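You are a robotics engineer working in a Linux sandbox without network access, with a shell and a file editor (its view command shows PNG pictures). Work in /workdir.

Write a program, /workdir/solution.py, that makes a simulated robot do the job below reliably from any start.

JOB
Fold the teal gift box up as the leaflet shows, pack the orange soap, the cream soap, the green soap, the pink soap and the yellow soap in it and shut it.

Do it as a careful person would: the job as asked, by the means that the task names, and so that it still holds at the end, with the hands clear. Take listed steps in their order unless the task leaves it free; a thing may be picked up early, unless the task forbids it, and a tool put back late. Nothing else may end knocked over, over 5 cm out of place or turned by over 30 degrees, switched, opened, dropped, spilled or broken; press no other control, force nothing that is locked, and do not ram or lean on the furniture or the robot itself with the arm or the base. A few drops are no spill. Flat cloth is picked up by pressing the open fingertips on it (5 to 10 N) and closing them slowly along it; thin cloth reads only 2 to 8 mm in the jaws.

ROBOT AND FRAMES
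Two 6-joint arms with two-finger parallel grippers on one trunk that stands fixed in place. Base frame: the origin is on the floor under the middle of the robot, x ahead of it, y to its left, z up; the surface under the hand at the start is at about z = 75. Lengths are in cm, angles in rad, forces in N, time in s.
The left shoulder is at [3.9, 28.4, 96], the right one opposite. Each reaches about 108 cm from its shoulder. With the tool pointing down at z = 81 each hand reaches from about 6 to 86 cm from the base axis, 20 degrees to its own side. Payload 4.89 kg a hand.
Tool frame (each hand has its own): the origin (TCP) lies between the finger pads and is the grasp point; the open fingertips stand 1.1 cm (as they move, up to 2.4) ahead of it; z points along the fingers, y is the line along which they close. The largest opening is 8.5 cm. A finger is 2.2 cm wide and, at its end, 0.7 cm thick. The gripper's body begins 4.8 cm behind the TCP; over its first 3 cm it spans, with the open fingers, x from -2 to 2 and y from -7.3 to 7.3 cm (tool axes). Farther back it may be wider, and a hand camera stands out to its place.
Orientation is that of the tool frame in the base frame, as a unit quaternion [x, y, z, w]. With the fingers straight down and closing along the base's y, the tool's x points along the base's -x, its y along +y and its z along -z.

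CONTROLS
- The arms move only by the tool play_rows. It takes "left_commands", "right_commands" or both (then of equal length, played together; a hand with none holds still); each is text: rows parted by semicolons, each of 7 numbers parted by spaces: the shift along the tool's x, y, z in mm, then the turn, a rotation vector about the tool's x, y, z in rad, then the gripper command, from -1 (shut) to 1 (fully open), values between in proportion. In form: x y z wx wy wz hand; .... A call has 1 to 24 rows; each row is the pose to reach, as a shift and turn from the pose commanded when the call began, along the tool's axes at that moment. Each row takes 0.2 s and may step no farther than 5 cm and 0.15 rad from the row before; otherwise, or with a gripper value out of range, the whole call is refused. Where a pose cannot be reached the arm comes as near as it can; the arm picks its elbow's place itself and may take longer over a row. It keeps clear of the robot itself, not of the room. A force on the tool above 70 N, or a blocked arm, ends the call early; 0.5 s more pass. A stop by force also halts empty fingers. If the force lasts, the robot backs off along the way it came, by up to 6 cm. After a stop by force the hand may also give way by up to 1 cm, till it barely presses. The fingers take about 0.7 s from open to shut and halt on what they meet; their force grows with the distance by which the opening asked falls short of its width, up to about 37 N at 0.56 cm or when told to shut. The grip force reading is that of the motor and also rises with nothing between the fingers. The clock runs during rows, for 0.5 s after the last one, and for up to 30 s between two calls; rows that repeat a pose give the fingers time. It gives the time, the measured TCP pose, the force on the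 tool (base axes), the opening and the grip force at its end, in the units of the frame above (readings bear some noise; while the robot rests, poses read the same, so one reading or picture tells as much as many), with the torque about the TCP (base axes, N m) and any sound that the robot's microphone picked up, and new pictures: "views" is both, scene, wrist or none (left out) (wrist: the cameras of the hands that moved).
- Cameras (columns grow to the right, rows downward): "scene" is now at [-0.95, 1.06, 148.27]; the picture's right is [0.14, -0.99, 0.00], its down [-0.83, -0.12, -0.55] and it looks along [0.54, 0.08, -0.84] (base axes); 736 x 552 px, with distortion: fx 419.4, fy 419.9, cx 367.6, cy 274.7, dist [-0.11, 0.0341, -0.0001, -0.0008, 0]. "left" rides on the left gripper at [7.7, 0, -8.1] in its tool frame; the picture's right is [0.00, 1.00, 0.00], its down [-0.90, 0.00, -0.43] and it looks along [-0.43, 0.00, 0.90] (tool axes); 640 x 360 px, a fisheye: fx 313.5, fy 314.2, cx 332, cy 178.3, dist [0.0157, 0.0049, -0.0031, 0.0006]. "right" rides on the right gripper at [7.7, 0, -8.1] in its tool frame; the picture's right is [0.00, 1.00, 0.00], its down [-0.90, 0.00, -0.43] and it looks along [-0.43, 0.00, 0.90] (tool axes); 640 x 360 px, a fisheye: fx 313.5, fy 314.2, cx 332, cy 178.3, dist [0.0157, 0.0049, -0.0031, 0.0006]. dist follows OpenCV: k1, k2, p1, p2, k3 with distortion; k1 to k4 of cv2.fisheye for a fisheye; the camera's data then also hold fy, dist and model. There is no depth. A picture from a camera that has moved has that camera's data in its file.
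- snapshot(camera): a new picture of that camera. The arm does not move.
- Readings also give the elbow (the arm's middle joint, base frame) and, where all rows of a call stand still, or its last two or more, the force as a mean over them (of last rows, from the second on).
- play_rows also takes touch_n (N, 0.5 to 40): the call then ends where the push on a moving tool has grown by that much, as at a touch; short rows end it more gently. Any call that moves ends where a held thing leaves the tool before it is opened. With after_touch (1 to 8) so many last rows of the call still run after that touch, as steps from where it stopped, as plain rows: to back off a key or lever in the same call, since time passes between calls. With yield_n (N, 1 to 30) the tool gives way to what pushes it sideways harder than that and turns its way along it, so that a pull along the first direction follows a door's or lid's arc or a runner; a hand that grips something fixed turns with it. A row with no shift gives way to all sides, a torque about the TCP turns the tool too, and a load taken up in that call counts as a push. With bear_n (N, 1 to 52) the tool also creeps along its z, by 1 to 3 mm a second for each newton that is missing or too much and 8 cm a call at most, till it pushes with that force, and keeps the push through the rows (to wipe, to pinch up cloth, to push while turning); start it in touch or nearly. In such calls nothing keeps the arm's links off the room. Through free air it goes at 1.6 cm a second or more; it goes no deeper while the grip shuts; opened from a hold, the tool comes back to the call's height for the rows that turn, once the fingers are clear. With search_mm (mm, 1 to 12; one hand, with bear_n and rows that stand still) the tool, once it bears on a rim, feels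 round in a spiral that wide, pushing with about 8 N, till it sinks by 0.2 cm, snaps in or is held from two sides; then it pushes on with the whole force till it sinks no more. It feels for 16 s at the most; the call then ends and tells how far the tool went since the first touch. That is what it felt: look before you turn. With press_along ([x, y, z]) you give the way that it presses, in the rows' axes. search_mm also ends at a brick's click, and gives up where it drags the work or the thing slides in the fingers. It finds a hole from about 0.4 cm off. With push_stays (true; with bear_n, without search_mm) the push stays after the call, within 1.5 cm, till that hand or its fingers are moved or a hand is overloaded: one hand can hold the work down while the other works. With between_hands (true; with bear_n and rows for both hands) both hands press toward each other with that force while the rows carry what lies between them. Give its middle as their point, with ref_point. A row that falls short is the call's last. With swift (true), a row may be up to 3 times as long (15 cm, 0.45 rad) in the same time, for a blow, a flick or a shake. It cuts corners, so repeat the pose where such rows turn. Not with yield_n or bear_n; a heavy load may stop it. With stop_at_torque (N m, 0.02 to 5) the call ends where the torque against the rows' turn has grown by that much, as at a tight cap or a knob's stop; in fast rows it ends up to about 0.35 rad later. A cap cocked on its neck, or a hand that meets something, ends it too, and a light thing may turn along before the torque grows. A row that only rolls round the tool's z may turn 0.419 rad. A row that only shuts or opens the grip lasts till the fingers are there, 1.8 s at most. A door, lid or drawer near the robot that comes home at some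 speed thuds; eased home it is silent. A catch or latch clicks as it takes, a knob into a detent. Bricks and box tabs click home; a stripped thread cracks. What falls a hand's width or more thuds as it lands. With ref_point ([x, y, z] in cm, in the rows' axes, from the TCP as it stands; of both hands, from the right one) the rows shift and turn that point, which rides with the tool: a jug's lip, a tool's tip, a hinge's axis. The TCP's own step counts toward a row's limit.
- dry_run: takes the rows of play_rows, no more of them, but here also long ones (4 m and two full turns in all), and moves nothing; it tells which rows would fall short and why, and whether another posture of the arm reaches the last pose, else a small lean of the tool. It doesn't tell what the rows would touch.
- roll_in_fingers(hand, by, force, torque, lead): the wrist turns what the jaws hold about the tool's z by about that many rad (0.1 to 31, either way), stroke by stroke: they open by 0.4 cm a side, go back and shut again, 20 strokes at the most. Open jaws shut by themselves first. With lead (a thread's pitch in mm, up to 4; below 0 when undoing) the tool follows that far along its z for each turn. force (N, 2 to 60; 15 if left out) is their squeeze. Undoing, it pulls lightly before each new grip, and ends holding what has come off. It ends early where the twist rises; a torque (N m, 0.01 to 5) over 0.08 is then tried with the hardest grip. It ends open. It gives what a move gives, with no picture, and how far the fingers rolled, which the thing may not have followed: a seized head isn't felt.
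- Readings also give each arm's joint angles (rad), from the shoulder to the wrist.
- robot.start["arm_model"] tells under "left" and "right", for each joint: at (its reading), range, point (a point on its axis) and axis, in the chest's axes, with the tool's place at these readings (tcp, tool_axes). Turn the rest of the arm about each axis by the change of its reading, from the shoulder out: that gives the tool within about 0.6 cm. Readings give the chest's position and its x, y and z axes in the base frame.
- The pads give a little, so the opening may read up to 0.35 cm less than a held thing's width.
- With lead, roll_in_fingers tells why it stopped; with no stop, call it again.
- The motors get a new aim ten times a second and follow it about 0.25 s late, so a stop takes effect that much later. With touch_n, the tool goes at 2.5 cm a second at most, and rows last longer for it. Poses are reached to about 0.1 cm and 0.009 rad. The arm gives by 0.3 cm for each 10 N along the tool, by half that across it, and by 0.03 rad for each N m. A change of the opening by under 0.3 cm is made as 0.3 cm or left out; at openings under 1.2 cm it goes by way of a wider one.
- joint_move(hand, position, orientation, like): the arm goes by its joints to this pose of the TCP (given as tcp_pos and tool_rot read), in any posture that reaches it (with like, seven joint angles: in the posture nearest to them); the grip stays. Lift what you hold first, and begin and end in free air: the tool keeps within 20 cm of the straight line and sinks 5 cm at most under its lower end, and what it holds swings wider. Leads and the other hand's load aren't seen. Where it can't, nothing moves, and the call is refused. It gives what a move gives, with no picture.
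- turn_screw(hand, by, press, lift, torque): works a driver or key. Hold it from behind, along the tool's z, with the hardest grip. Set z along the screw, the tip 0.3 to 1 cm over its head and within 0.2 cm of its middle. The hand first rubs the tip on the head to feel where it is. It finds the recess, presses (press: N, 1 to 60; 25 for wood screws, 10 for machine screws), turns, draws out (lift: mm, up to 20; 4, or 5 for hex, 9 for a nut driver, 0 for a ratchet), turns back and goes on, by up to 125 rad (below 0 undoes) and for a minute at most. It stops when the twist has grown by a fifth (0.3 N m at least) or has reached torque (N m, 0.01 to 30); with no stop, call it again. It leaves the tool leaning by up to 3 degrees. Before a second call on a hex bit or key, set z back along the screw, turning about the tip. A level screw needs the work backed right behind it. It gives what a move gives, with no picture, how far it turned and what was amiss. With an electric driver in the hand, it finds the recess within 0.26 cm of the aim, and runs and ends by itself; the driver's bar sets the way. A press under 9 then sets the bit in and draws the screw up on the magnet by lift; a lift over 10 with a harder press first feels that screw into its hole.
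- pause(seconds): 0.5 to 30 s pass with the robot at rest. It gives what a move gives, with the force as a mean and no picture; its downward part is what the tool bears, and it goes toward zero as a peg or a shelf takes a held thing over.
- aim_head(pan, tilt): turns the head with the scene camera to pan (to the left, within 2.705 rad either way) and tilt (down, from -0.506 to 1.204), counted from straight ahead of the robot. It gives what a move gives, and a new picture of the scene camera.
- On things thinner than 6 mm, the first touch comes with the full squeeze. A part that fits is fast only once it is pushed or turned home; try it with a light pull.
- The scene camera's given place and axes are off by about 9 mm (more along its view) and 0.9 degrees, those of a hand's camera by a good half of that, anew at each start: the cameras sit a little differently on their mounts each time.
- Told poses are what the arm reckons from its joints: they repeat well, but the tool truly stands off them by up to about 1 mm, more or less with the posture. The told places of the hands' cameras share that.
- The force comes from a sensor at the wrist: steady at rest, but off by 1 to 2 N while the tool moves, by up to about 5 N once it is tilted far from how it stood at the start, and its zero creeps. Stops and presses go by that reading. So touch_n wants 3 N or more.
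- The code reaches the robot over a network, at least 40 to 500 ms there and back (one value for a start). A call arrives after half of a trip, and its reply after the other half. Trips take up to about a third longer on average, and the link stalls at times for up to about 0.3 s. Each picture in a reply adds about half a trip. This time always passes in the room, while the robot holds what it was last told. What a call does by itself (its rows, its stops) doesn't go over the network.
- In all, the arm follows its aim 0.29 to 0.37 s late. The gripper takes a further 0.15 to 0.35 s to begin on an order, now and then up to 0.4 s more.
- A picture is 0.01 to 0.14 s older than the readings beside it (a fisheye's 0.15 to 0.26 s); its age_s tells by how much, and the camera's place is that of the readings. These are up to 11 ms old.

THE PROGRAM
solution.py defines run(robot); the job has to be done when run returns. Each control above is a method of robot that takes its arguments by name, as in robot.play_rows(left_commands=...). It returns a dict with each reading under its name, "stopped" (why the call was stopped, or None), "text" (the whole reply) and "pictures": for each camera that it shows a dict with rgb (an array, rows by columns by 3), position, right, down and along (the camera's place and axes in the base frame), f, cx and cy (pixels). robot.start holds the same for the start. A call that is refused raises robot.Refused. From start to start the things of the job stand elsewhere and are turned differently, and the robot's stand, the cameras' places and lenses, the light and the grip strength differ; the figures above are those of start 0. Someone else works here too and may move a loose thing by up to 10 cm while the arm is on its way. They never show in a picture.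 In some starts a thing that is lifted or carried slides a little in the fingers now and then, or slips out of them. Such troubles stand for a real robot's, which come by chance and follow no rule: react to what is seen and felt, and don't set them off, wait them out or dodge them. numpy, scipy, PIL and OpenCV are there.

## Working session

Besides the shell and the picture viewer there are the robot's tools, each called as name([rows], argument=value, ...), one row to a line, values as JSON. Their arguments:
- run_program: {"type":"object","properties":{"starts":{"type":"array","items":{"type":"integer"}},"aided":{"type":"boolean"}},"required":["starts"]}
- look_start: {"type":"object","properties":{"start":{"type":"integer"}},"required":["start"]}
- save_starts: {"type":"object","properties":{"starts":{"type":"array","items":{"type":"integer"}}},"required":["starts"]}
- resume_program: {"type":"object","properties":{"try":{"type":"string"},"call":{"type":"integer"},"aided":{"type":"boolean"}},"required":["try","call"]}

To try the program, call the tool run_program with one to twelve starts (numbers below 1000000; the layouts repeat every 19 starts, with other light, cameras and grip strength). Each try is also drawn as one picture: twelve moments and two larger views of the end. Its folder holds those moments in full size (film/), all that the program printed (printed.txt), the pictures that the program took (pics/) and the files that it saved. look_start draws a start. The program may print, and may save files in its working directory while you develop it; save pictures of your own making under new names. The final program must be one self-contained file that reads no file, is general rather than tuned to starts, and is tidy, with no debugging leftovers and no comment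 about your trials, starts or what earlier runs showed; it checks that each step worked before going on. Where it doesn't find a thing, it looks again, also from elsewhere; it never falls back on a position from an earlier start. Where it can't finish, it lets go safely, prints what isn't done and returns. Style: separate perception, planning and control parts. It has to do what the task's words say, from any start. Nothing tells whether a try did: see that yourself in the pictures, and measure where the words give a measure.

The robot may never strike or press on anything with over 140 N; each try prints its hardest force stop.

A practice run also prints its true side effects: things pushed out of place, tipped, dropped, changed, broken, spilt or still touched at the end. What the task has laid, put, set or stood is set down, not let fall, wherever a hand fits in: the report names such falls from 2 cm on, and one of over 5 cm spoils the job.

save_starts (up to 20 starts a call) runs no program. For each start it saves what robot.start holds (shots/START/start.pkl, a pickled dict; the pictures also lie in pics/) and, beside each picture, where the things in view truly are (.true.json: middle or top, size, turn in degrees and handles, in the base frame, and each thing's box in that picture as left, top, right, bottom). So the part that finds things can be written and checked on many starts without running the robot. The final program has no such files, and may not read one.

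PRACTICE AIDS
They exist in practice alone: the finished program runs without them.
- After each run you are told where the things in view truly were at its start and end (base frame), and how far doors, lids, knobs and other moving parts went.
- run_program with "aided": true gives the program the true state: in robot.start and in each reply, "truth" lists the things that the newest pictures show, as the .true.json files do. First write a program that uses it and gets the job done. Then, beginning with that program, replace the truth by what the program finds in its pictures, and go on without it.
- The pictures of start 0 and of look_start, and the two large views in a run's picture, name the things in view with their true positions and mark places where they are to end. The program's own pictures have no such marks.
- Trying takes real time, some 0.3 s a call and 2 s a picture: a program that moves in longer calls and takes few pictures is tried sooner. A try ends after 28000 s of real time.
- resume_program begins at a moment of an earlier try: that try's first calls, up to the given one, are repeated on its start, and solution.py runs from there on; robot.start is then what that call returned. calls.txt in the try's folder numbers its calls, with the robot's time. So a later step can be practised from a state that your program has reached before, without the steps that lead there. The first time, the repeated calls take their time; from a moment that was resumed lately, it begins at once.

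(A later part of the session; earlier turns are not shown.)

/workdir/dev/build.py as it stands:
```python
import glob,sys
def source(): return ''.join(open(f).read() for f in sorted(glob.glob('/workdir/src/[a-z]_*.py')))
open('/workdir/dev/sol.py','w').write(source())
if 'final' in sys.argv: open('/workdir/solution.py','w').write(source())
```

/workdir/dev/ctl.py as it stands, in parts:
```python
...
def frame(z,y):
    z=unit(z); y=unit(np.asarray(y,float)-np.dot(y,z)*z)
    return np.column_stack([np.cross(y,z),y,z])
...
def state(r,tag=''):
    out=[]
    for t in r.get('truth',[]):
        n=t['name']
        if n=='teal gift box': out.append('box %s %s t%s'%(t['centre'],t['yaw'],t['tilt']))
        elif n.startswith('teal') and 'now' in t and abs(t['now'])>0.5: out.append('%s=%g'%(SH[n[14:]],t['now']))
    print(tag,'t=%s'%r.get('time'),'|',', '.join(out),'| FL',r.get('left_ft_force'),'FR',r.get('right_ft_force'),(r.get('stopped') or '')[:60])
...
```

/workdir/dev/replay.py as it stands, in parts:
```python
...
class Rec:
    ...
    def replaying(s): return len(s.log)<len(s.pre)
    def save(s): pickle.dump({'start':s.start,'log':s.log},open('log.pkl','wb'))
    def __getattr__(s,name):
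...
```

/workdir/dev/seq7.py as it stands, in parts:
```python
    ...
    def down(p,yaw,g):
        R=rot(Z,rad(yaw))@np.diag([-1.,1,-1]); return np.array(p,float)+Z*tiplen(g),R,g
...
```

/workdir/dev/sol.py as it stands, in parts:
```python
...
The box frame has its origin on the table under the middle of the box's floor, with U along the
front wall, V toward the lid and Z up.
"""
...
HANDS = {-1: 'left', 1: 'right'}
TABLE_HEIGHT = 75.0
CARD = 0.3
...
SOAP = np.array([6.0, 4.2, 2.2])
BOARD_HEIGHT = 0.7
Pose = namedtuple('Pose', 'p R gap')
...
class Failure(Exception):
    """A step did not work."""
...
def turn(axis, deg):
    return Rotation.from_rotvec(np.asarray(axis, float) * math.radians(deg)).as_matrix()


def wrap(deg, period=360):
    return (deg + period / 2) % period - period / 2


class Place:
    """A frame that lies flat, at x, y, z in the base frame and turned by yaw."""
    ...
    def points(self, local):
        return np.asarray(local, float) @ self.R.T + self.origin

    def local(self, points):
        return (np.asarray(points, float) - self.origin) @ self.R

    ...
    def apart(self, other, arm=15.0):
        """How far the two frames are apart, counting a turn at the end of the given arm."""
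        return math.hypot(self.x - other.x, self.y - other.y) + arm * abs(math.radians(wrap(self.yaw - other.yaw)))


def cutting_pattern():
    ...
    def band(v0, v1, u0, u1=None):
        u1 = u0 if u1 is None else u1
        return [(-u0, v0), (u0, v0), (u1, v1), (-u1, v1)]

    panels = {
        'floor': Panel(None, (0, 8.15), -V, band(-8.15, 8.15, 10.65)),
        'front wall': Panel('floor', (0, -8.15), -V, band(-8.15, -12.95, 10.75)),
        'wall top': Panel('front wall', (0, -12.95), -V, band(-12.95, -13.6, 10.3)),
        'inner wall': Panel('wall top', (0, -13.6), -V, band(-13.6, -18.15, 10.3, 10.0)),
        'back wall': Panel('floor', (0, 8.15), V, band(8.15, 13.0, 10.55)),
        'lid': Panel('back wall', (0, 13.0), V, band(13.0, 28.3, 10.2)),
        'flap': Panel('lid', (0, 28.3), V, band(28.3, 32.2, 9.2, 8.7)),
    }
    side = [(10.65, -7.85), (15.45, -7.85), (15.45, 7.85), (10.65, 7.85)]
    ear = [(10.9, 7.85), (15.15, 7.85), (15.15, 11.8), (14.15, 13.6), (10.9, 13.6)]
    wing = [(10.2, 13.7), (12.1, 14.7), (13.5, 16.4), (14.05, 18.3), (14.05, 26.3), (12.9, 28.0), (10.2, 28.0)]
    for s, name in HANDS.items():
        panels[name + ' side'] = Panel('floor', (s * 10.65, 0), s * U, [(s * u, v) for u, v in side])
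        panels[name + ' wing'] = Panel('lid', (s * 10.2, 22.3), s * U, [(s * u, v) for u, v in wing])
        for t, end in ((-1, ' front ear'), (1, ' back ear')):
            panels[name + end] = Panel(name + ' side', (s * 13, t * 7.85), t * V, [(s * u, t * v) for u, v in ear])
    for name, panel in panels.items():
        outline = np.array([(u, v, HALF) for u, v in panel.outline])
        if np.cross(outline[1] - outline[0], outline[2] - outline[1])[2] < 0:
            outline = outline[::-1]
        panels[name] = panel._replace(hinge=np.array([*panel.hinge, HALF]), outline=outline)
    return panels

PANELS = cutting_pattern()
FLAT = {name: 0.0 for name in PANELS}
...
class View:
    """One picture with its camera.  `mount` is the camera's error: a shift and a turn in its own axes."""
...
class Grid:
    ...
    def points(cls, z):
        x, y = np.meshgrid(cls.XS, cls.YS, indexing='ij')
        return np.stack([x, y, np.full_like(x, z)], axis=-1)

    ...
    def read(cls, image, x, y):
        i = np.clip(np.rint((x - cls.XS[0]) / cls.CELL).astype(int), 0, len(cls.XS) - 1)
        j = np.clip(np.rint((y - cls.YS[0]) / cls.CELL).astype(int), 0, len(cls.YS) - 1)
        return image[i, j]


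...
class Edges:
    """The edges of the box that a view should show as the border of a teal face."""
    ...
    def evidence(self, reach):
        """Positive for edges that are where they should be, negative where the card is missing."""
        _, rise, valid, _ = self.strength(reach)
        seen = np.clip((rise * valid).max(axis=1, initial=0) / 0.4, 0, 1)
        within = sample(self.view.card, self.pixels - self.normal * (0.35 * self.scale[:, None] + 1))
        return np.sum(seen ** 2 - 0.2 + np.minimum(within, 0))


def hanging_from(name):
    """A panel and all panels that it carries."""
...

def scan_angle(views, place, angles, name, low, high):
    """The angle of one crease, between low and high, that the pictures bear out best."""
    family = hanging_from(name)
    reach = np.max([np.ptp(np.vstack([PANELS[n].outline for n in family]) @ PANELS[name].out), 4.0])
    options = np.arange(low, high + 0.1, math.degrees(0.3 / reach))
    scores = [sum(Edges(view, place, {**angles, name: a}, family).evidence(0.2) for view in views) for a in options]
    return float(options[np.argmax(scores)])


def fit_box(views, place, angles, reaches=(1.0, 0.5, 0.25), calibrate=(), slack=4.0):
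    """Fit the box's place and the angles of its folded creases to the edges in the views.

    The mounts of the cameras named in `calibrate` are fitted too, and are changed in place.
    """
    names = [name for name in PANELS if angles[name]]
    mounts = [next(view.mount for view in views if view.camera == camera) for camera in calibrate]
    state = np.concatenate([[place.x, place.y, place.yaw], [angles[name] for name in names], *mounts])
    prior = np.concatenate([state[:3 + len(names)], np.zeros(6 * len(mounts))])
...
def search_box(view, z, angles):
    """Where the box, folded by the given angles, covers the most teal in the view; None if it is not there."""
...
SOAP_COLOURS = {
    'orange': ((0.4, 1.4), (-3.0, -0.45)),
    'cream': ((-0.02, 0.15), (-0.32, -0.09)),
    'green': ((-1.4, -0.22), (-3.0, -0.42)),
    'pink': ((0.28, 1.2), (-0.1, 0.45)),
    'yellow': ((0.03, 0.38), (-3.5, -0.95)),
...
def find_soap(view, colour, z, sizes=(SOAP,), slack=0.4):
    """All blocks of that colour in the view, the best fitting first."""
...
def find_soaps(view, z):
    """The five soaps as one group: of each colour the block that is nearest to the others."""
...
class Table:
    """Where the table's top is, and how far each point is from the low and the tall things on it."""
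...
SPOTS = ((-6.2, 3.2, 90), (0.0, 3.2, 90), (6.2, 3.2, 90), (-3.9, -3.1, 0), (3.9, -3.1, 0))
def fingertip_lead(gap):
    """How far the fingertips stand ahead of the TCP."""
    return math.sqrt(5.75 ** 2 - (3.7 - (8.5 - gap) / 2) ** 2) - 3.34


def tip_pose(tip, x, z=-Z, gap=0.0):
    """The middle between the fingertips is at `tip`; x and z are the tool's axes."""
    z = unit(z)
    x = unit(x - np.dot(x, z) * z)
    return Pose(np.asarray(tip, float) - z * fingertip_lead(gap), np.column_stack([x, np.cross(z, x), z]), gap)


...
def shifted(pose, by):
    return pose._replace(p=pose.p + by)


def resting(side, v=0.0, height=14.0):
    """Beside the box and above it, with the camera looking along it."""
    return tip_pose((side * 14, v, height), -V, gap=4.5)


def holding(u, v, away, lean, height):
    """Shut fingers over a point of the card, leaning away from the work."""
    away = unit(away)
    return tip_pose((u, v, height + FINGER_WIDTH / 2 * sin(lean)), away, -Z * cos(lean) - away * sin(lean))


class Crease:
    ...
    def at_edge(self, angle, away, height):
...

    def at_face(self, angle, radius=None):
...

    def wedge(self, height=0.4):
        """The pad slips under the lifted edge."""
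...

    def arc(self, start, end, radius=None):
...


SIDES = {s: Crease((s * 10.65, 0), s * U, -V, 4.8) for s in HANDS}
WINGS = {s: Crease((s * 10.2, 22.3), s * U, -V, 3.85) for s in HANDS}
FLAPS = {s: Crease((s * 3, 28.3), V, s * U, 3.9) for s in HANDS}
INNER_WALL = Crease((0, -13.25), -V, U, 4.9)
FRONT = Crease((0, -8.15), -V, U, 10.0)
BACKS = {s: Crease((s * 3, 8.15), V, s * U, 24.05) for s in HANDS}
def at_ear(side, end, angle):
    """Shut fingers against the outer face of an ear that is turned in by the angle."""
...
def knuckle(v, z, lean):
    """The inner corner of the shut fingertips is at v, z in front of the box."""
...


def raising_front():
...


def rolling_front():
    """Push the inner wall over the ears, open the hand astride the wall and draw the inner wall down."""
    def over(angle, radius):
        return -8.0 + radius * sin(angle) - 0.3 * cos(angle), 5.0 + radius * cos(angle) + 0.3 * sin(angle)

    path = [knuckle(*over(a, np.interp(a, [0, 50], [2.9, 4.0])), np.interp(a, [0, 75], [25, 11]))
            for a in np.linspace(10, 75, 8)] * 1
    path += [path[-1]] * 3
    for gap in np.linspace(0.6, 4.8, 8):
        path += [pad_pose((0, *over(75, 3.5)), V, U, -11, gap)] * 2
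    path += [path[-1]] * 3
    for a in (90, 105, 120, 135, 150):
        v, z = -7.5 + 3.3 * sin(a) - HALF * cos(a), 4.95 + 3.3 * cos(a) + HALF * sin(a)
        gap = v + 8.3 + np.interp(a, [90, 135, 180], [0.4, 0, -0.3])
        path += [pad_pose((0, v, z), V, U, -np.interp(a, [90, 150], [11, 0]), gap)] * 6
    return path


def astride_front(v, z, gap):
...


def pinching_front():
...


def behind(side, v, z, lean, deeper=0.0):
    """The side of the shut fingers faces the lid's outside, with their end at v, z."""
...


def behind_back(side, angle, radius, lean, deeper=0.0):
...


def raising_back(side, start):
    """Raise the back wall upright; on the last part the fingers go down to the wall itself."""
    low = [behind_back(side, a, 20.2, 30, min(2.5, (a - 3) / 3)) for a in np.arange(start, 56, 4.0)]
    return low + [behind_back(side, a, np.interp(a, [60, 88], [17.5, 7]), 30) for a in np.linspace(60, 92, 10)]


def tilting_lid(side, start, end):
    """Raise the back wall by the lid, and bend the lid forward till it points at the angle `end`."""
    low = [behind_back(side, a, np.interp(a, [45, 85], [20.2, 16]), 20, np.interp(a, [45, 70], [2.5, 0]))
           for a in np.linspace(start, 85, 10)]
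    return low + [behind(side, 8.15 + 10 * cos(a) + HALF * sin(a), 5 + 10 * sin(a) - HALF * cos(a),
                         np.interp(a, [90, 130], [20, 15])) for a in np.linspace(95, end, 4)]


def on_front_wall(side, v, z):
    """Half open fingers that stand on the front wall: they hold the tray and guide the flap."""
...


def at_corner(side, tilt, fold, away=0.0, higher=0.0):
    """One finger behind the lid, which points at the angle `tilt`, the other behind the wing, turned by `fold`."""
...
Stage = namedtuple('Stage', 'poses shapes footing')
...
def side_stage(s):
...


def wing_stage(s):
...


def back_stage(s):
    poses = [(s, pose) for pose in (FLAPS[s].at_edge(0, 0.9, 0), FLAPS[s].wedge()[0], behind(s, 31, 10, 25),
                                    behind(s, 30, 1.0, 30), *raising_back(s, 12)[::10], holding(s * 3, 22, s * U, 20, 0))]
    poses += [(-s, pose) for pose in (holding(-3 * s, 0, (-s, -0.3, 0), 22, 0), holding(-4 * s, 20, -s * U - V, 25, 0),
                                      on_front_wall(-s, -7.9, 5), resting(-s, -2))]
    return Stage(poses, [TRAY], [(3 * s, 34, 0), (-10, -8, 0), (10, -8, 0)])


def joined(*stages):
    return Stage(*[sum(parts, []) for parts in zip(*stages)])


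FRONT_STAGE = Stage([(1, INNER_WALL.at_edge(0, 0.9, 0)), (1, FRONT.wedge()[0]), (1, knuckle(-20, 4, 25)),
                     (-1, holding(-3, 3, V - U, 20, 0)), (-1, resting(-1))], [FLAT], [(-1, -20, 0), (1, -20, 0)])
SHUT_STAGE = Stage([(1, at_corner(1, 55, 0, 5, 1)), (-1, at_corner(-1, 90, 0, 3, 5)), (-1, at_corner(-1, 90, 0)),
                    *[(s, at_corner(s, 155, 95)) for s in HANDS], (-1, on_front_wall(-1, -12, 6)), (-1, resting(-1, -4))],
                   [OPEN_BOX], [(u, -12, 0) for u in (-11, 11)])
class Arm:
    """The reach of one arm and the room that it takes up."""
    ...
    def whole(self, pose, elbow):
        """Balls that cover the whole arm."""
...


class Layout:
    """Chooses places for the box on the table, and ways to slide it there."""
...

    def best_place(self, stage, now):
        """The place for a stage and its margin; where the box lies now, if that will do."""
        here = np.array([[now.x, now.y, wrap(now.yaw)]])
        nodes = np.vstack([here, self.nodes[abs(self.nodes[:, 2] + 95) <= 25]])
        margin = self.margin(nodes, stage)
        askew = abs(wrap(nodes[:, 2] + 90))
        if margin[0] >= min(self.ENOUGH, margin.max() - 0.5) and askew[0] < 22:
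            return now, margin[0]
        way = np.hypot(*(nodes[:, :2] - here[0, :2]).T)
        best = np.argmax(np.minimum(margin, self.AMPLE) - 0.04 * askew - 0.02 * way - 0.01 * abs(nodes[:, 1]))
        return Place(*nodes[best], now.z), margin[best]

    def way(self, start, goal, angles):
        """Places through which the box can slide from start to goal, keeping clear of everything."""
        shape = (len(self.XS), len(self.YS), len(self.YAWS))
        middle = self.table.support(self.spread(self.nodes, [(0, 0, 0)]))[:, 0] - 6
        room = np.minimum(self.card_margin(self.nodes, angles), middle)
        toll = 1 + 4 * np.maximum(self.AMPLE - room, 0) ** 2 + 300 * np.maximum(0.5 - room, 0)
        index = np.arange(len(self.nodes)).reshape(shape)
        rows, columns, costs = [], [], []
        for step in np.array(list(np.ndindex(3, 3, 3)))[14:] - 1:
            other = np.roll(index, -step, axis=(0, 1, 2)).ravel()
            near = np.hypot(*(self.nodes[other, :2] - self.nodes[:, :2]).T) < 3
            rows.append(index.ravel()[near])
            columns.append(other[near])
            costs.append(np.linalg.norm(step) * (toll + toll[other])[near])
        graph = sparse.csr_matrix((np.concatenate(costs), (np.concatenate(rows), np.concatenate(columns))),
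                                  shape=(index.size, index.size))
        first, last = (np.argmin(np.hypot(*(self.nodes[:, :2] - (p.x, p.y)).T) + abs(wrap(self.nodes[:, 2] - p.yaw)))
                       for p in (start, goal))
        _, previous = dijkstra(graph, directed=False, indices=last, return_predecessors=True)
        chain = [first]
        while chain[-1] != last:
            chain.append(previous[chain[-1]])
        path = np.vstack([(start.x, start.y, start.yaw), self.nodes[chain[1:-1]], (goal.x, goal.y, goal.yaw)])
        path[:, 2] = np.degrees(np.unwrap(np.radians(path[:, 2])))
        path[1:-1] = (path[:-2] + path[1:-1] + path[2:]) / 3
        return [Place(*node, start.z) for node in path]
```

```bash
cd /workdir/src; python3 - <<'E'
s=open('d_planning.py').read()
a=s.index("def raising_back"); b=s.index("def tilting_lid")
s=s[:a]+s[b:]
s=s.replace("""    low = [behind_back(side, a, np.interp(a, [45, 85], [20.2, 16]), 20, np.interp(a, [45, 70], [2.5, 0]))
           for a in np.linspace(start, 85, 10)]""","""    low = [behind_back(side, a, np.interp(a, [45, 85], [20.2, 16]), 20, np.interp(a, [3, 11, 45, 70], [0.6, 2.5, 2.5, 0]))
           for a in np.linspace(start, 85, 16)]""")
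s=s.replace("""(FLAPS[s].at_edge(0, 0.9, 0), FLAPS[s].wedge()[0], behind(s, 31, 10, 25),
                                    behind(s, 30, 1.0, 30), *raising_back(s, 12)[::10], holding(s * 3, 22, s * U, 20, 0))]""",
"""(FLAPS[s].at_edge(0, 0.9, 0), FLAPS[s].wedge()[0], BACKS[s].at_face(40, 22),
                                    behind(s, 31, 12, 20), *tilting_lid(s, 8, 112)[::6], holding(s * 3, 22, s * U, 20, 0))]""")
s=s.replace("(-1, on_front_wall(-1, -12, 6)), (-1, resting(-1, -4))]","(-1, on_front_wall(-1, -12, 6)), (-1, resting(-1, -4)),\n                    (1, tip_pose((16, 18, 0), -V, gap=4.5)), (1, tip_pose((11, -3, 0), -V, gap=4.5))]")
s=s.replace("for a in np.linspace(10, 75, 8)] * 1","for a in np.linspace(10, 75, 8)]")
a=s.index("    def best_place"); b=s.index("    def way(")
s=s[:a]+'''    def best_place(self, stages, now):
        """The place for the first of the stages, with an eye on the later ones; `now` if that will do."""
        here = np.array([[now.x, now.y, wrap(now.yaw)]])
        askew = abs(wrap(self.nodes[:, 2] + 90))
        nodes, askew = self.nodes[askew <= 20], askew[askew <= 20]
        margin = self.margin(nodes, stages[0])
        if self.margin(here, stages[0])[0] >= min(self.ENOUGH, margin.max() - 0.7) and abs(wrap(now.yaw + 90)) < 23:
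            return now
        fair = margin >= min(self.ENOUGH + 0.7, margin.max())
        nodes, askew, margin = nodes[fair], askew[fair], margin[fair]
        merit = np.minimum(margin, self.AMPLE) - 0.03 * askew - 0.02 * np.hypot(*(nodes[:, :2] - here[0, :2]).T)
        still = np.ones(len(nodes), bool)
        for stage in stages[1:]:
            still &= self.margin(nodes, stage) > self.ENOUGH + 0.3
            merit += 0.7 * still
        return Place(*nodes[np.argmax(merit)], now.z)

    def best_margin(self, stage):
        return self.margin(self.nodes[abs(wrap(self.nodes[:, 2] + 90)) <= 20], stage).max()

'''+s[b:]
s=s.replace("def joined(*stages):\n    return Stage(*[sum(parts, []) for parts in zip(*stages)])\n\n\n","")
open('d_planning.py','w').write(s)
s=open('b_perception.py').read()
a=s.index("def scan_angle"); b=s.index("def fit_box")
s=s[:a]+'''def scan_angle(views, place, angles, names, low, high):
    """The angle, between low and high and the same for the named creases, that the pictures bear out best."""
    family = hanging_from(names[0])
    corners = np.vstack([PANELS[name].outline for name in family]) - PANELS[names[0]].hinge
    options = np.arange(low, high + 0.1, max(1.0, math.degrees(0.3 / np.max(corners @ PANELS[names[0]].out))))
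    trials = [{**angles, **dict.fromkeys(names, float(a))} for a in options]
    return max(trials, key=lambda trial: sum(Edges(view, place, trial, family).evidence(0.2) for view in views))


'''+s[b:]
open('b_perception.py','w').write(s)
s=open('c_things.py').read()
s+='''

class Eyes:
    """Takes pictures and keeps track of the box."""

    def __init__(self, robot):
        self.robot = robot
        self.mounts = {camera: np.zeros(6) for camera in ('scene', 'left', 'right')}
        self.place, self.angles = None, dict(FLAT)

    def view(self, camera):
        return View(camera, self.robot.snapshot(camera=camera)['pictures'][camera], self.mounts[camera])

    def find_blank(self):
        for pan, tilt in ((0.2, 1.0), (0.6, 1.0), (-0.3, 1.0), (0.2, 0.7), (1.0, 0.9), (-0.8, 0.9)):
            self.robot.aim_head(pan=pan, tilt=tilt)
            view = self.view('scene')
            place = search_box(view, TABLE_HEIGHT, FLAT)
            if place:
                self.place = fit_box([view], place, FLAT, (2, 1, 0.5)).place
                return
        raise Failure('the flat box is not in sight')

    def calibrate(self, views):
        """Learn how the cameras sit on their mounts from views of the flat blank; False if they disagree."""
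        cameras = sorted({view.camera for view in views})
        start = fit_box([view for view in views if view.camera != 'scene'], self.place, FLAT, (3, 2)).place
        seen = fit_box(views, start, FLAT, (2.5, 2, 1.5, 1, 0.6, 0.4, 0.25, 0.25), calibrate=cameras)
        self.place = seen.place
        return all(fit_box([view], seen.place, FLAT, (0.25,)).place.apart(seen.place) < 0.5 for view in views)

    def look(self, cameras, *scans, reach=1.0):
        """Update the box's place and angles.  Each scan names creases and the range to try for them."""
        views = [self.view(camera) for camera in cameras]
        seen = self.follow(views, self.place, scans, reach)
        if seen.support < 0.3:
            scene = self.view('scene')
            place = search_box(scene, self.place.z, seen.angles)
            if place:
                seen = max(seen, self.follow(views + [scene], place, scans, 2.5), key=lambda s: s.support)
        if seen.support < 0.2:
            raise Failure('lost sight of the box')
        self.place, self.angles = seen.place, seen.angles
        return seen

    def follow(self, views, place, scans, reach):
        angles = self.angles
        if scans or reach > 1:
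            place = fit_box(views, place, angles, (reach, 0.7 * reach, 0.5), slack=0.5).place
        for *names, low, high in scans:
            angles = scan_angle(views, place, angles, names, low, high)
        return fit_box(views, place, angles, (0.4, 0.25) if scans or reach > 1 else (1.0, 0.5, 0.25))
'''
open('c_things.py','w').write(s)
E
cat > e_control.py <<'E'


# ======================================================================================================
# Control
# ======================================================================================================

class Stopped(Failure):
    """A move ended before its last row."""


class Hands:
    """Moves the two hands along poses in the base frame.  A side is -1 (left) or 1 (right)."""
    ROWS = 24

    def __init__(self, robot):
        self.robot, self.reply, self.heard = robot, robot.start, ''
        chest = np.array(robot.start['chest position'])
        self.arms = {s: Arm(robot.start['arm_model'][name], chest) for s, name in HANDS.items()}
        self.aim = {s: self.measured(s) for s in HANDS}
        self.zero = {s: np.zeros(3) for s in HANDS}

    def reading(self, side, name):
        return np.array(self.reply[f'{HANDS[side]}_{name}'], float)

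    def measured(self, side):
        return Pose(self.reading(side, 'tcp_pos'), Rotation.from_quat(self.reading(side, 'tool_rot')).as_matrix(),
                    min(8.5, float(self.reading(side, 'opening'))))

    def force(self, side):
        return self.reading(side, 'ft_force') - self.zero[side]

    def tare(self, side):
        """In free air: take the force as zero, and the hand to be where it reads."""
        self.zero[side] = self.reading(side, 'ft_force')
        if np.linalg.norm(self.measured(side).p - self.aim[side].p) > 0.15:
            self.resync(side)

    def resync(self, side):
        self.aim[side] = self.measured(side)._replace(gap=self.aim[side].gap)

    def take(self, reply):
        self.reply = reply
        self.heard += str(reply.get('heard') or '')

    def wait(self, seconds):
        self.take(self.robot.pause(seconds=seconds))

    def rows(self, side, poses):
        p, R, _ = self.aim[side]
        return ';'.join('%.2f %.2f %.2f %.5f %.5f %.5f %.4f' % (
            *((pose.p - p) @ R * 10), *Rotation.from_matrix(R.T @ pose.R).as_rotvec(),
            np.clip(pose.gap / 4.25 - 1, -1, 1)) for pose in poses)

    def play(self, paths, touch=None):
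        """Play paths of equal length, one row a pose."""
        options = {'touch_n': touch} if touch else {}
        for first in range(0, len(next(iter(paths.values()))), self.ROWS):
            parts = {s: path[first:first + self.ROWS] for s, path in paths.items()}
            self.take(self.robot.play_rows(**{HANDS[s] + '_commands': self.rows(s, part) for s, part in parts.items()},
                                           **options))
            self.aim.update({s: part[-1] for s, part in parts.items()})
            why = self.reply['stopped'] or next((key for key in self.reply if 'out of reach' in key), None)
            if why:
                for side in paths:
                    self.resync(side)
                raise Stopped(why)

    def follow(self, waypoints, step=4.0, touch=None):
        """Go straight from waypoint to waypoint, with both hands in step if both have waypoints."""
        paths = {s: [self.aim[s]] for s in waypoints}
        for goals in zip(*waypoints.values()):
            legs = [(path[-1], goal) for path, goal in zip(paths.values(), goals)]
            turns = [Rotation.from_matrix(a.R.T @ b.R).as_rotvec() for a, b in legs]
            count = math.ceil(max(1, *[np.linalg.norm(b.p - a.p) / step for a, b in legs],
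                                  *[np.linalg.norm(w) / 0.14 for w in turns]))
            for path, (a, b), w in zip(paths.values(), legs, turns):
                path += [Pose(a.p + (b.p - a.p) * k / count, a.R @ Rotation.from_rotvec(w * k / count).as_matrix(), b.gap)
                         for k in range(1, count + 1)]
        self.play({s: path[1:] for s, path in paths.items()}, touch)

    def go(self, side, poses, step=4.0, touch=None):
        self.follow({side: poses}, step, touch)

    def touches(self, side, poses, force, step=0.5):
        """Go on till something is touched; False if nothing was."""
        try:
            self.go(side, poses, step, force)
        except Stopped:
            return True
        return False

    def travel(self, side, goal, height):
        """Rise to the height, cross over while turning the way that the wrist allows, and come down."""
        start, arm = self.aim[side], self.arms[side]
        over = [shifted(pose, Z * max(0.0, height - pose.p[2])) for pose in (start, goal)]
        roll = arm.roll(goal.p, goal.R) - arm.roll(start.p, start.R)
        if abs(roll) > 120:
            over.insert(1, Pose((over[0].p + over[1].p) / 2, start.R @ turn(Z, -roll / 2), goal.gap))
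        self.go(side, over + [goal, goal])

    def rise(self, side, height):
        self.go(side, [shifted(self.aim[side], Z * max(0.0, height - self.aim[side].p[2]))])

    def balls(self):
        return [ball for s, arm in self.arms.items() for ball in arm.whole(self.measured(s), self.reading(s, 'elbow'))]
E
cat > f_job.py <<'E'


# ======================================================================================================
# The job
# ======================================================================================================

BOTH = tuple(HANDS.values())


class Bench:
    """Skills for working on the box with two hands; poses are in the box frame."""
    STIFFNESS = 22.0

    def __init__(self, robot):
        self.hands, self.eyes = Hands(robot), Eyes(robot)
        self.layout, self.soaps = None, {}
        self.held = {}

    def go(self, side, poses, step=4.0, touch=None):
        self.hands.go(side, [self.eyes.place.pose(pose) for pose in poses], step, touch)

    def travel(self, side, pose, height=14.0):
        self.held.pop(side, None)
        self.hands.travel(side, self.eyes.place.pose(pose), self.eyes.place.z + height)

    def force(self, side):
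        return self.hands.force(side) @ self.eyes.place.R

    def angle(self, name):
        return self.eyes.angles[name]

    def assume(self, **angles):
        self.eyes.angles = {**self.eyes.angles, **{name.replace('_', ' '): a for name, a in angles.items()}}

    # ---- getting to know the place ----

    def park(self, side):
        pose = tip_pose((48, -side * 48, TABLE_HEIGHT + 36), -U, gap=4.5)
        self.hands.travel(side, pose, pose.p[2])

    def feel_table(self):
        """The table's height, from a touch on the middle of the blank."""
        self.travel(-1, tip_pose((0, 4, 3), self.eyes.place.R.T @ -U), 30)
        if not self.hands.touches(-1, [self.eyes.place.pose(tip_pose((0, 4, -3), self.eyes.place.R.T @ -U))], 5):
            raise Failure('no table felt under the box')
        place = self.eyes.place
        self.eyes.place = Place(place.x, place.y, place.yaw, self.hands.aim[-1].p[2] - fingertip_lead(0) - CARD)

    def blank_views(self, side):
        middle, views = self.eyes.place.points((0, 5, 0)), []
        for x, back, height in ((-U, 8, 15), (-U, 8, 29), (-side * V, 7, 29)):
            pose = tip_pose(middle + x * back + Z * height, x, gap=8.0)
            self.hands.travel(side, pose, self.eyes.place.z + (30 if views[1:] or side > 0 and not views else 0))
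            views.append(self.eyes.view(HANDS[side]))
        self.park(side)
        return views

    def survey(self):
        for side in HANDS:
            self.hands.rise(side, TABLE_HEIGHT + 38)
        for side in HANDS:
            self.park(side)
        for _ in range(3):
            self.eyes.find_blank()
            self.feel_table()
            views = self.blank_views(-1) + self.blank_views(1) + [self.eyes.view('scene')]
            if self.eyes.calibrate(views):
                break
        else:
            raise Failure('the cameras do not agree on the box')
        self.soaps = find_soaps(views[-1], self.eyes.place.z + BOARD_HEIGHT)
        if not self.soaps:
            raise Failure('no soap in sight')
        table = Table(views[-1], self.eyes.place, self.soaps.values(), self.hands.balls())
        self.layout = Layout(table, self.hands.arms)

    # ---- moving the box ----

    def make_room(self, *stages):
        """Slide the box, if need be, to where the hands have room for the first of the stages."""
        for _ in range(4):
            goal = self.layout.best_place(stages, self.eyes.place)
            if goal is self.eyes.place:
                return
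            self.slide(self.layout.way(self.eyes.place, goal, self.eyes.angles)[:24])

    def slide(self, way):
        """Press two fingertips on the floor of the box and draw it along."""
        if self.eyes.place.apart(way[-1]) < 0.3:
            return
        heading = way[0].R.T @ turn(Z, (way[0].yaw - way[-1].yaw) / 2) @ -U
        self.clear_hand(1)
        self.travel(-1, tip_pose((0, 0, 12), heading, gap=6.0), 18)
        self.eyes.look(['left'])
        if self.eyes.place.apart(way[0]) > 2:
            return
        self.go(-1, [tip_pose((0, 0, 1.2), heading, gap=6.0)] * 2)
        self.hands.tare(-1)
        pressing = tip_pose((0, 0, CARD - 0.5), heading, gap=6.0)
        self.go(-1, [pressing] * 2, 0.4)
        pressing = shifted(pressing, Z * np.clip((self.force(-1)[2] - 12) / 25, -0.4, 0.3))
        self.go(-1, [pressing])
        self.hands.go(-1, [place.pose(pressing) for place in way[1:] + way[-1:] * 2], 1.5)
        self.eyes.place = way[-1]
        self.go(-1, [tip_pose((0, 0, 1.2), heading, gap=6.0)], 0.6)
        self.travel(-1, tip_pose((0, -3, 16), -V, gap=6.0))
        self.eyes.look(['left', 'scene'], reach=2.5)
        self.clear_hand(-1)

    def clear_hand(self, side):
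        """Let go and wait on the hand's own side, above everything that the box may sweep."""
        aim, place = self.hands.aim[side], self.eyes.place
        if side in self.held or np.linalg.norm((aim.p - place.origin)[:2]) < 24:
            self.held.pop(side, None)
            pose = tip_pose((min(place.x, 46), np.clip(place.y - side * 22, -30, 34), place.z + 22), -U, gap=4.5)
            self.hands.travel(side, pose, place.z + 18)

    # ---- working the card ----

    def hold(self, side, u, v, away, lean=20, push=(0, 0, 0)):
        """Press the card on the table with shut fingers, and take up the arm's sideways give."""
        if self.held.get(side) == (u, v):
            return
        self.travel(side, holding(u, v, away, lean, 12))
        self.go(side, [holding(u, v, away, lean, 1.2)] * 2)
        self.press(side, holding(u, v, away, lean, CARD - 1.3), push)
        self.held[side] = (u, v)

    def press(self, side, pose, push):
        self.hands.tare(side)
        self.go(side, [pose], 0.4)
        for _ in range(2):
            error = self.force(side) - np.add(push, Z * 30)
            error[2] *= abs(error[2]) > 7
            if np.linalg.norm(error) < 2.5:
                break
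            pose = shifted(pose, np.clip(error / self.STIFFNESS, -0.6, 0.6))
            self.go(side, [pose] * 2)
        if self.force(side)[2] < 15:
            raise Failure('the holding hand does not press')

    def lift_edge(self, side, crease, force=15, end=46):
        """Push the pad against the cut edge of a flat panel and swing it up, so that it stays ajar."""
        self.travel(side, crease.at_edge(0, 0.9, 9), 9)
        self.go(side, [crease.at_edge(0, 0.9, 1)] + [crease.at_edge(0, 0.9, 0.4)] * 2)
        self.hands.tare(side)
        self.go(side, [crease.at_edge(0, 0.9, -0.15)] * 2, 0.3)
        level = -0.15 + np.clip((self.force(side)[2] - 3) / 25, -0.12, 0.4)
        depth = force / self.STIFFNESS
        self.go(side, [crease.at_edge(0, away, level) for away in (0.9, 0, -depth, -depth)], 0.3)
        for _ in range(3):
            push = self.force(side) @ crease.out
            if abs(push - force - 1) < 3 or depth > 1.8:
                break
            depth += np.clip((force - push) / 20, -0.3, 0.5)
            self.go(side, [crease.at_edge(0, -depth, level)] * 2)
        step = math.degrees(0.3 / crease.length)
        self.go(side, [crease.at_edge(a, -depth, level) for a in np.arange(step, end, step)])
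        self.go(side, [crease.at_edge(a, -depth, level) for a in np.linspace(end, end / 2, 4)]
                + [crease.at_edge(end / 2, 1.2, level)])

    def fold(self, side, name, crease, rest, over, dwell, least):
        """Fold a panel beyond where it is to stay, as the card springs back, till it stays at `least`."""
        for _ in range(4):
            if self.angle(name) >= least:
                return
            if self.angle(name) < 14:
                self.lift_edge(side, crease)
            else:
                self.travel(side, shifted(crease.wedge()[0], Z * 7), 9)
            self.go(side, crease.wedge(), 0.7)
            self.go(side, crease.arc(20, over), 1.0)
            self.hands.wait(dwell)
            self.go(side, crease.arc(over, min(70, least - 5)))
            self.travel(side, rest)
            self.eyes.look(BOTH, (name, 0, 115))
            if self.angle(name) > 25:
                over = min(165, over + 1.5 * (least + 4 - self.angle(name)))
                dwell = min(30, dwell * 2)
        if self.angle(name) < least - 8:
            raise Failure(f'the {name} does not stay folded')


class Job(Bench):
    """The leaflet's steps, the packing and the shutting."""

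    def hold_floor(self, side, worker_rest):
        self.travel(-side, worker_rest)
        self.hold(side, side * 3, 0, side * U, push=side * 5 * U)
        self.eyes.look(BOTH)

    def fold_side(self, side):
        self.make_room(side_stage(side), side_stage(-side), FRONT_STAGE)
        self.hold_floor(-side, resting(side))
        self.fold(side, HANDS[side] + ' side', SIDES[side], resting(side), 153, 14, 81)

    def fold_ears(self, side):
        self.make_room(side_stage(side), side_stage(-1), FRONT_STAGE)
        self.hold_floor(-side, resting(side))
        for end, name, over, dwell, least in ((-1, ' front ear', 154, 3, 72), (1, ' back ear', 156, 14, 87)):
            name = HANDS[side] + name
            for _ in range(4):
                if self.angle(name) >= least:
                    break
                start = self.angle(name) - 40
                self.travel(side, shifted(at_ear(side, end, start), Z * 7), 10)
                self.go(side, [at_ear(side, end, start)], 2.0)
                self.go(side, [at_ear(side, end, a) for a in np.arange(over, start, -11)[::-1]])
                self.hands.wait(dwell)
                self.go(side, [at_ear(side, end, a) for a in np.linspace(over, over - 80, 6)])
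                self.travel(side, tip_pose((side * 9, end * 7, 12), side * U, gap=4.5), 10)
                self.eyes.look(BOTH, (name, 0, 125))
                over, dwell = min(165, over + 4), min(30, dwell * 2)
            if self.angle(name) < least - 8:
                raise Failure(f'the {name} does not stay folded')

    def roll_front(self):
        self.make_room(FRONT_STAGE)
        rest = tip_pose((5, -11, 14), U, gap=4.5)
        self.travel(1, rest)
        self.hold(-1, -3, 3, V - U, push=5 * V)
        self.eyes.look(BOTH)
        self.lift_edge(1, INNER_WALL, 14, 60)
        self.go(1, FRONT.wedge(0.5), 0.7)
        self.go(1, FRONT.arc(10, 85, 8.3), 1.2)
        self.go(1, FRONT.arc(85, 20, 8.3) + [FRONT.at_face(20, 13)] * 2)
        self.assume(inner_wall=15.0, wall_top=15.0)
        self.eyes.look(BOTH, ('front wall', 0, 70), ('inner wall', 0, 50))
        self.go(1, [knuckle(-20, 4, 25)] * 4 + [knuckle(-17, 2, 25)], 1.0)
        self.go(1, raising_front(), 1.2)
        self.go(1, rolling_front())
        self.hands.heard = ''
        self.go(1, pinching_front())
        self.hands.wait(3)
        self.go(1, [astride_front(-7.8, 1.2, 3)] * 6 + [astride_front(-7.8, 9, 3)])
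        self.go(1, [astride_front(-7.4, 8, 0)] * 5 + [astride_front(-7.4, 5.8, 0)])
        self.go(1, [astride_front(-7.4, 4.4, 0)] * 4, 0.15)
        self.travel(1, rest)
        self.assume(front_wall=90.0, inner_wall=90.0, wall_top=90.0)
        self.eyes.look(BOTH, ('front wall', 30, 100))
        if self.angle('front wall') < 84 or 'click' not in self.hands.heard:
            raise Failure('the front wall is not locked')

    def raise_back(self, side):
        self.make_room(back_stage(side), wing_stage(-1), wing_stage(1))
        rest = tip_pose((side * 9, 22, 20), side * U, gap=4.5)
        self.travel(side, rest)
        self.hold(-side, -side * 3, 0, (-side, -0.3, 0), 22, -3 * V)
        self.eyes.look(BOTH)
        self.lift_edge(side, FLAPS[side])
        self.go(side, FLAPS[side].wedge(), 0.7)
        self.go(side, [BACKS[side].at_face(a, np.interp(a, [2, 12], [23.2, 22])) for a in np.arange(2, 96, 4)], 1.5)
        self.go(side, BACKS[side].arc(94, 50, 22) + [BACKS[side].at_face(50, 26)], 2.5)
        self.travel(side, rest, 22)
        self.assume(flap=20.0, lid=3.0)
        self.eyes.look(BOTH, ('back wall', 0, 70), ('lid', 0, 30), ('flap', 0, 60))
        if self.angle('back wall') < 20:
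            raise Failure('the back wall does not stay up')
        self.go(side, [holding(side * 3, 16, side * U, 20, 18), holding(side * 3, 16, side * U, 20, 10)])
        self.go(side, [holding(side * 3, 22, side * U, 20, 1.2)] * 2, 1.5)
        self.press(side, holding(side * 3, 22, side * U, 20, CARD - 1.3), (0, 0, 0))
        self.hands.wait(5)
        self.go(side, [holding(side * 3, 20, side * U, 20, 7)], 1.0)
        self.travel(side, resting(side, 14))
        self.travel(-side, resting(-side, 8))
        self.assume(lid=0.0)
        self.eyes.look(BOTH, ('back wall', 0, 40))

    def hold_lid(self, side, u, v, away, lean, push):
        """Press the lid flat; the tray then tips up a little by the back wall's spring."""
        self.hold(side, u, v, away, lean, push)
        self.assume(lid=0.0, floor=self.angle('back wall') / 2 + 0.1, back_wall=self.angle('back wall') / 2 + 0.1)
        self.eyes.look(BOTH, ('floor', 'back wall', 0.1, 30))

    def release_lid(self, side, v):
        aim = self.hands.aim[side]
        self.hands.go(side, [shifted(aim, Z * 7)], 1.0)
        self.travel(side, resting(side, v))
        self.assume(floor=0.0, lid=0.1)
        self.eyes.look(BOTH, ('back wall', 0, 40))

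    def fold_wing(self, side, worker):
        self.make_room(wing_stage(side), wing_stage(1), back_stage(worker))
        self.travel(side, resting(side, 20))
        self.hold_lid(-side, -side * 3, 22, -side * U, 20, -side * 5 * U)
        self.fold(side, HANDS[side] + ' wing', WINGS[side], resting(side, 20), 100, 0.5, 42)
        self.release_lid(-side, 14)

    def fold_flap(self, side):
        self.make_room(back_stage(side))
        rest = tip_pose((side * 7, 28, 13), side * U, gap=4.5)
        self.travel(side, rest)
        self.hold_lid(-side, -side * 4, 20, -side * U - V, 25, -5 * V)
        self.fold(side, 'flap', FLAPS[side], rest, 150, 6, 72)
        self.release_lid(-side, 4)

    def stand_lid(self, side):
        """Raise the back wall again and break the crease of the lid."""
        self.travel(-side, on_front_wall(-side, -7.9, 10))
        self.eyes.look(BOTH)
        self.stand_on_wall(-side)
        start = max(3.0, self.angle('back wall') - 4)
        path = tilting_lid(side, start, 112)
        self.travel(side, shifted(path[0], V * 2.5), 16)
        self.go(side, path + path[-1:] * 8, 1.5)
        self.go(side, tilting_lid(side, 34, 112)[::-1], 2.0)
        self.go(side, [shifted(self.hands_pose(side), V * 2 + Z * 10)])
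        self.travel(side, resting(side, 6, 24), 24)
        self.travel(-side, resting(-side, -2, 18))
        self.assume(lid=10.0)
        self.eyes.look(BOTH, ('back wall', 10, 75), ('lid', 0, 45))
        if self.angle('back wall') < 28:
            raise Failure('the back wall does not stay up')

    def hands_pose(self, side):
        p, R, gap = self.hands.aim[side]
        return Pose(self.eyes.place.local(p), self.eyes.place.R.T @ R, gap)

    def stand_on_wall(self, side):
        self.go(side, [on_front_wall(side, -7.9, 5.8)] * 2, 1.5)
        self.hands.tare(side)
        self.go(side, [on_front_wall(side, -7.9, 4.85)] * 2, 0.4)
        if self.force(side)[2] < 3:
            raise Failure('the front wall is not felt')

    # ---- packing ----

    def pack(self, colour, spot):
        u, v, yaw = spot
        side, place, soap = 1, self.eyes.place, self.soaps[colour]
        across = 0 if yaw == 0 else 1
        width = SOAP[across]

        def over(soap, height, gap):
            poses = [soap.place.pose(tip_pose((0, 0, height), s * (V if across == 0 else U), gap=gap)) for s in (1, -1)]
            return min(poses, key=lambda pose: abs(self.hands.arms[side].roll(pose.p, pose.R)))

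        self.hands.travel(side, over(soap, 6, width + 1.6), place.z + 11)
        for _ in range(6):
            fits = find_soap(self.eyes.view(HANDS[side]), colour, place.z + BOARD_HEIGHT)
            if not fits:
                self.hands.rise(side, place.z + 28)
                self.hands.wait(0.5)
                fits = find_soap(self.eyes.view(HANDS[side]), colour, place.z + BOARD_HEIGHT, slack=0.1)
            if not fits:
                raise Failure(f'the {colour} soap is not in sight')
            soap, before = fits[0], soap
            if np.linalg.norm(soap.place.origin - before.place.origin) < 0.25:
                break
            self.hands.travel(side, over(soap, 5, width + 1.6), place.z + 7)
        self.hands.go(side, [over(soap, 3, width + 1.6), over(soap, 0.55, width + 1.6)], 1.0, 10)
        grip = over(soap, 0.5, width)._replace(gap=width - 0.4)
        self.hands.go(side, [grip])
        if abs(self.hands.measured(side).gap - width) > 0.3:
            raise Failure(f'missed the {colour} soap')

        def above(u, v, height):
            return tip_pose((u, v, height), -V, gap=width)._replace(gap=width - 0.4)

        self.hands.go(side, [shifted(grip, Z * 6)], 2.0)
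        self.travel(side, above(19, -5, 7), 8)
        self.go(side, [above(u, -4, 7), above(u, v, 7), above(u, v, 7)], 2.5)
        self.eyes.view(HANDS[side])
        self.go(side, [above(u, v, 1.6)], 1.5)
        self.go(side, [above(u, v, 0.8)], 0.4)
        self.go(side, [above(u, v, 0.8)._replace(gap=width + 0.7)])
        self.go(side, [above(u, v, 9)._replace(gap=width + 0.7)], 2.0)
        self.travel(side, tip_pose((10, -4, 15), -V, gap=6))
        self.eyes.look([HANDS[side]])
        self.travel(side, tip_pose((20, -5, 12), -V, gap=6), 0)

    # ---- shutting ----

    def at_corners(self, steps):
        self.hands.follow({s: [self.eyes.place.pose(at_corner(s, *step)) for step in steps] for s in HANDS})

    def shut(self):
        self.travel(-1, resting(-1, -2, 20), 20)
        self.travel(1, resting(1, -2, 20), 20)
        self.eyes.look(BOTH + ('scene',), ('back wall', 10, 75), ('lid', 0, 45))
        start = min(55, self.angle('back wall') + self.angle('lid'))
        self.go(1, [tip_pose((21, 0, 18), -V, gap=4.5), tip_pose((20, 22, 17), -V, gap=4.5),
                    at_corner(1, start, 0, 5, 1), at_corner(1, start, 0, 4)])
        self.go(1, [at_corner(1, a, 0) for a in np.linspace(start, 90, 9)], 2.0)
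        self.go(-1, [tip_pose((-18, 14, 22), -V, gap=4.5), at_corner(-1, 90, 0, 3, 5), at_corner(-1, 90, 0, 2),
                     at_corner(-1, 90, 0)])
        self.at_corners([(a, 0) for a in range(93, 121, 3)])
        self.at_corners([(120 + fold / 25, fold) for fold in range(5, 96, 5)])
        self.at_corners([(a, 95) for a in np.linspace(126, 155, 14)])
        self.hands.wait(2)
        self.at_corners([(155, fold) for fold in range(90, -1, -5)])
        self.go(-1, [at_corner(-1, 155, 0, 1), at_corner(-1, 155, 0, 2, 4), tip_pose((-12, -12, 17), -V, gap=5),
                     on_front_wall(-1, -12, 12), on_front_wall(-1, -12, 12)], 3.0)
        self.assume(back_wall=88.0, left_wing=88.0, right_wing=88.0)
        self.eyes.look(BOTH + ('scene',), ('lid', 20, 90))
        self.go(-1, [on_front_wall(-1, -11, 6)])
        self.stand_on_wall(-1)
        self.go(1, [at_corner(1, a, 0) for a in np.linspace(157, 169, 12)])
        self.go(-1, [on_front_wall(-1, v, z) for v, z in ((-8.5, 5.6), (-10, 7), (-12, 12))], 1.0)
        self.go(1, [at_corner(1, a, 0) for a in np.linspace(171, 185, 14)])
        self.hands.wait(14)
        self.go(1, [at_corner(1, 185, 0, 0, 2)], 0.5)
        self.travel(1, resting(1, -6, 16), 16)
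        self.travel(-1, resting(-1, -10, 16), 16)
        self.assume(back_wall=90.0, flap=90.0)
        self.eyes.look(BOTH + ('scene',), ('lid', 20, 96))
        if self.angle('lid') + self.angle('back wall') < 175:
            raise Failure('the lid is not shut')

    def work(self):
        self.survey()
        self.fold_side(-1)
        self.fold_side(1)
        self.fold_ears(1)
        self.fold_ears(-1)
        self.roll_front()
        worker = max(HANDS, key=lambda s: min(self.layout.best_margin(back_stage(s)), 2.5) + 0.1 * s)
        self.raise_back(worker)
        self.fold_wing(-1, worker)
        self.fold_wing(1, worker)
        self.fold_flap(worker)
        self.stand_lid(worker)
        self.make_room(SHUT_STAGE)
        self.clear_hand(-1)
        self.travel(1, tip_pose((20, -5, 16), -V, gap=6), 20)
        for colour, spot in zip(SOAP_COLOURS, SPOTS):
            self.pack(colour, spot)
        self.shut()


def run(robot):
    job = Job(robot)
    try:
        job.work()
    except Failure as failure:
        print('Not done:', failure)
E
cd ../dev; cat > shim.py <<'E'
"""Development wrapper: logs each step and compares what is seen with the truth."""
import sys, time, traceback; sys.path.insert(0,'/workdir/dev')
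import sol, numpy as np, pickle
from sol import *
from replay import Rec
NAMES={'lid flap':'flap','left lid wing':'left wing','right lid wing':'right wing'}
SH={'floor':'FL','left side':'LS','right side':'RS','left front ear':'LF','left back ear':'LB','right front ear':'RF','right back ear':'RB','front wall':'FW','wall top':'WT','inner wall':'IW','back wall':'BW','lid':'LID','flap':'FLAP','left wing':'LW','right wing':'RW'}
def truth_of(replies):
    place=None; ang={}; soaps={}
    for r in replies:
        for t in (r.get('truth') or []) if isinstance(r,dict) else []:
            n=t['name']
            if n=='teal gift box': place=Place(t['centre'][0],t['centre'][1],t['yaw'],75.); ang['floor']=t['tilt']
            elif n.startswith('teal') and 'now' in t: ang[NAMES.get(n[14:],n[14:])]=t['now']
            elif n.endswith('soap'): soaps[n[:-5]]=t
    return place,ang,soaps
def install(R,out,stop=None,override=False):
    def P(*a): out.append('[%d] '%len(R.log)+' '.join(map(str,a)))
    look0=Eyes.look; state={'ang':{}}
    def look(self,cams,*scans,**kw):
        n=len(R.log); rec=dict(call=n,cams=cams,scans=scans,kw=kw,place=(self.place.x,self.place.y,self.place.yaw,self.place.z),angles=dict(self.angles),mounts={k:v.copy() for k,v in self.mounts.items()})
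        R.looks.append(rec)
        try: seen=look0(self,cams,*scans,**kw)
        except Failure: P('look FAILED'); raise
        tp,ta,_=truth_of([r for _,_,r in R.log[n:]]); p=self.place
        txt='  look sup %.2f'%seen.support
        if tp:
            e=tp.local(p.origin); txt+=' err %.2f %.2f %.1f'%(e[0],e[1],wrap(p.yaw-tp.yaw))
            for k,a in ta.items():
                if abs(a-state['ang'].get(k,0))>2.5 or abs(a-self.angles[k])>4: txt+=' %s=%.0f(%.0f)'%(SH[k],a,self.angles[k]); state['ang'][k]=a
        else:
            txt+=' at %.1f %.1f %.1f'%(p.x,p.y,p.yaw)
            for k,a in self.angles.items():
                if abs(a-state['ang'].get(k,0))>2.5: txt+=' %s=%.0f'%(SH[k],a); state['ang'][k]=a
        P(txt); return seen
    Eyes.look=look
    cal0=Eyes.calibrate
    def cal(self,views):
        ok=cal0(self,views); tp,_,_=truth_of([r for _,_,r in R.log[-30:]]); p=self.place
        P('calib',ok,'z %.2f'%p.z,'at %.1f %.1f %.1f'%(p.x,p.y,p.yaw),*(['err %.2f %.2f %.2f'%(p.x-tp.x,p.y-tp.y,wrap(p.yaw-tp.yaw))] if tp else [])); return ok
    Eyes.calibrate=cal
    play0=Hands.play
    def play(self,paths,touch=None):
        try: play0(self,paths,touch)
        except Stopped as e:
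            P('  STOP',str(e)[:70],str(self.reply.get(str(e),''))[:110]); raise
        finally:
            if self.reply.get('heard'): P('  heard',self.reply['heard'])
    Hands.play=play
    def traced(cls,name):
        f=getattr(cls,name)
        def g(self,*a,**k):
            if name==stop: raise SystemExit
            if name=='slide': P('  slide',*['(%.0f %.0f %.0f)'%(p.x,p.y,p.yaw) for p in(a[0][0],a[0][-1])])
            else: P(name,*[x for x in a if isinstance(x,(int,str))],'t=%.0f'%self.hands.reply['time'])
            return f(self,*a,**k)
        setattr(cls,name,g)
    for n in('fold_side','fold_ears','roll_front','raise_back','fold_wing','fold_flap','stand_lid','pack','shut'): traced(Job,n)
    traced(Bench,'slide')
    return P
def main(robot,stop=None,show=25):
    R=Rec(robot); R.looks=[]; out=[]; install(R,out,stop); t=time.time()
    try: sol.run(R)
    except SystemExit: pass
    except Exception: out.append(traceback.format_exc()[-900:])
    finally:
        open('trace.txt','w').write('\n'.join(out)+'\n')
        print('\n'.join(out[-show:]) if show else '','\nreal %.0f s'%(time.time()-t)); R.save()
E
python3 - <<'E'
s=open('replay.py').read()
s=s.replace("{'start':s.start,'log':s.log}","{'start':s.start,'log':s.log,'looks':getattr(s,'looks',[])}")
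open('replay.py','w').write(s)
E
python3 build.py; cat > ../solution.py <<'E'
import sys; sys.path.insert(0,'/workdir/dev')
import shim
def run(robot): shim.main(robot,show=120)
E
python3 -c "import sol"
```

```text
(no output)
```

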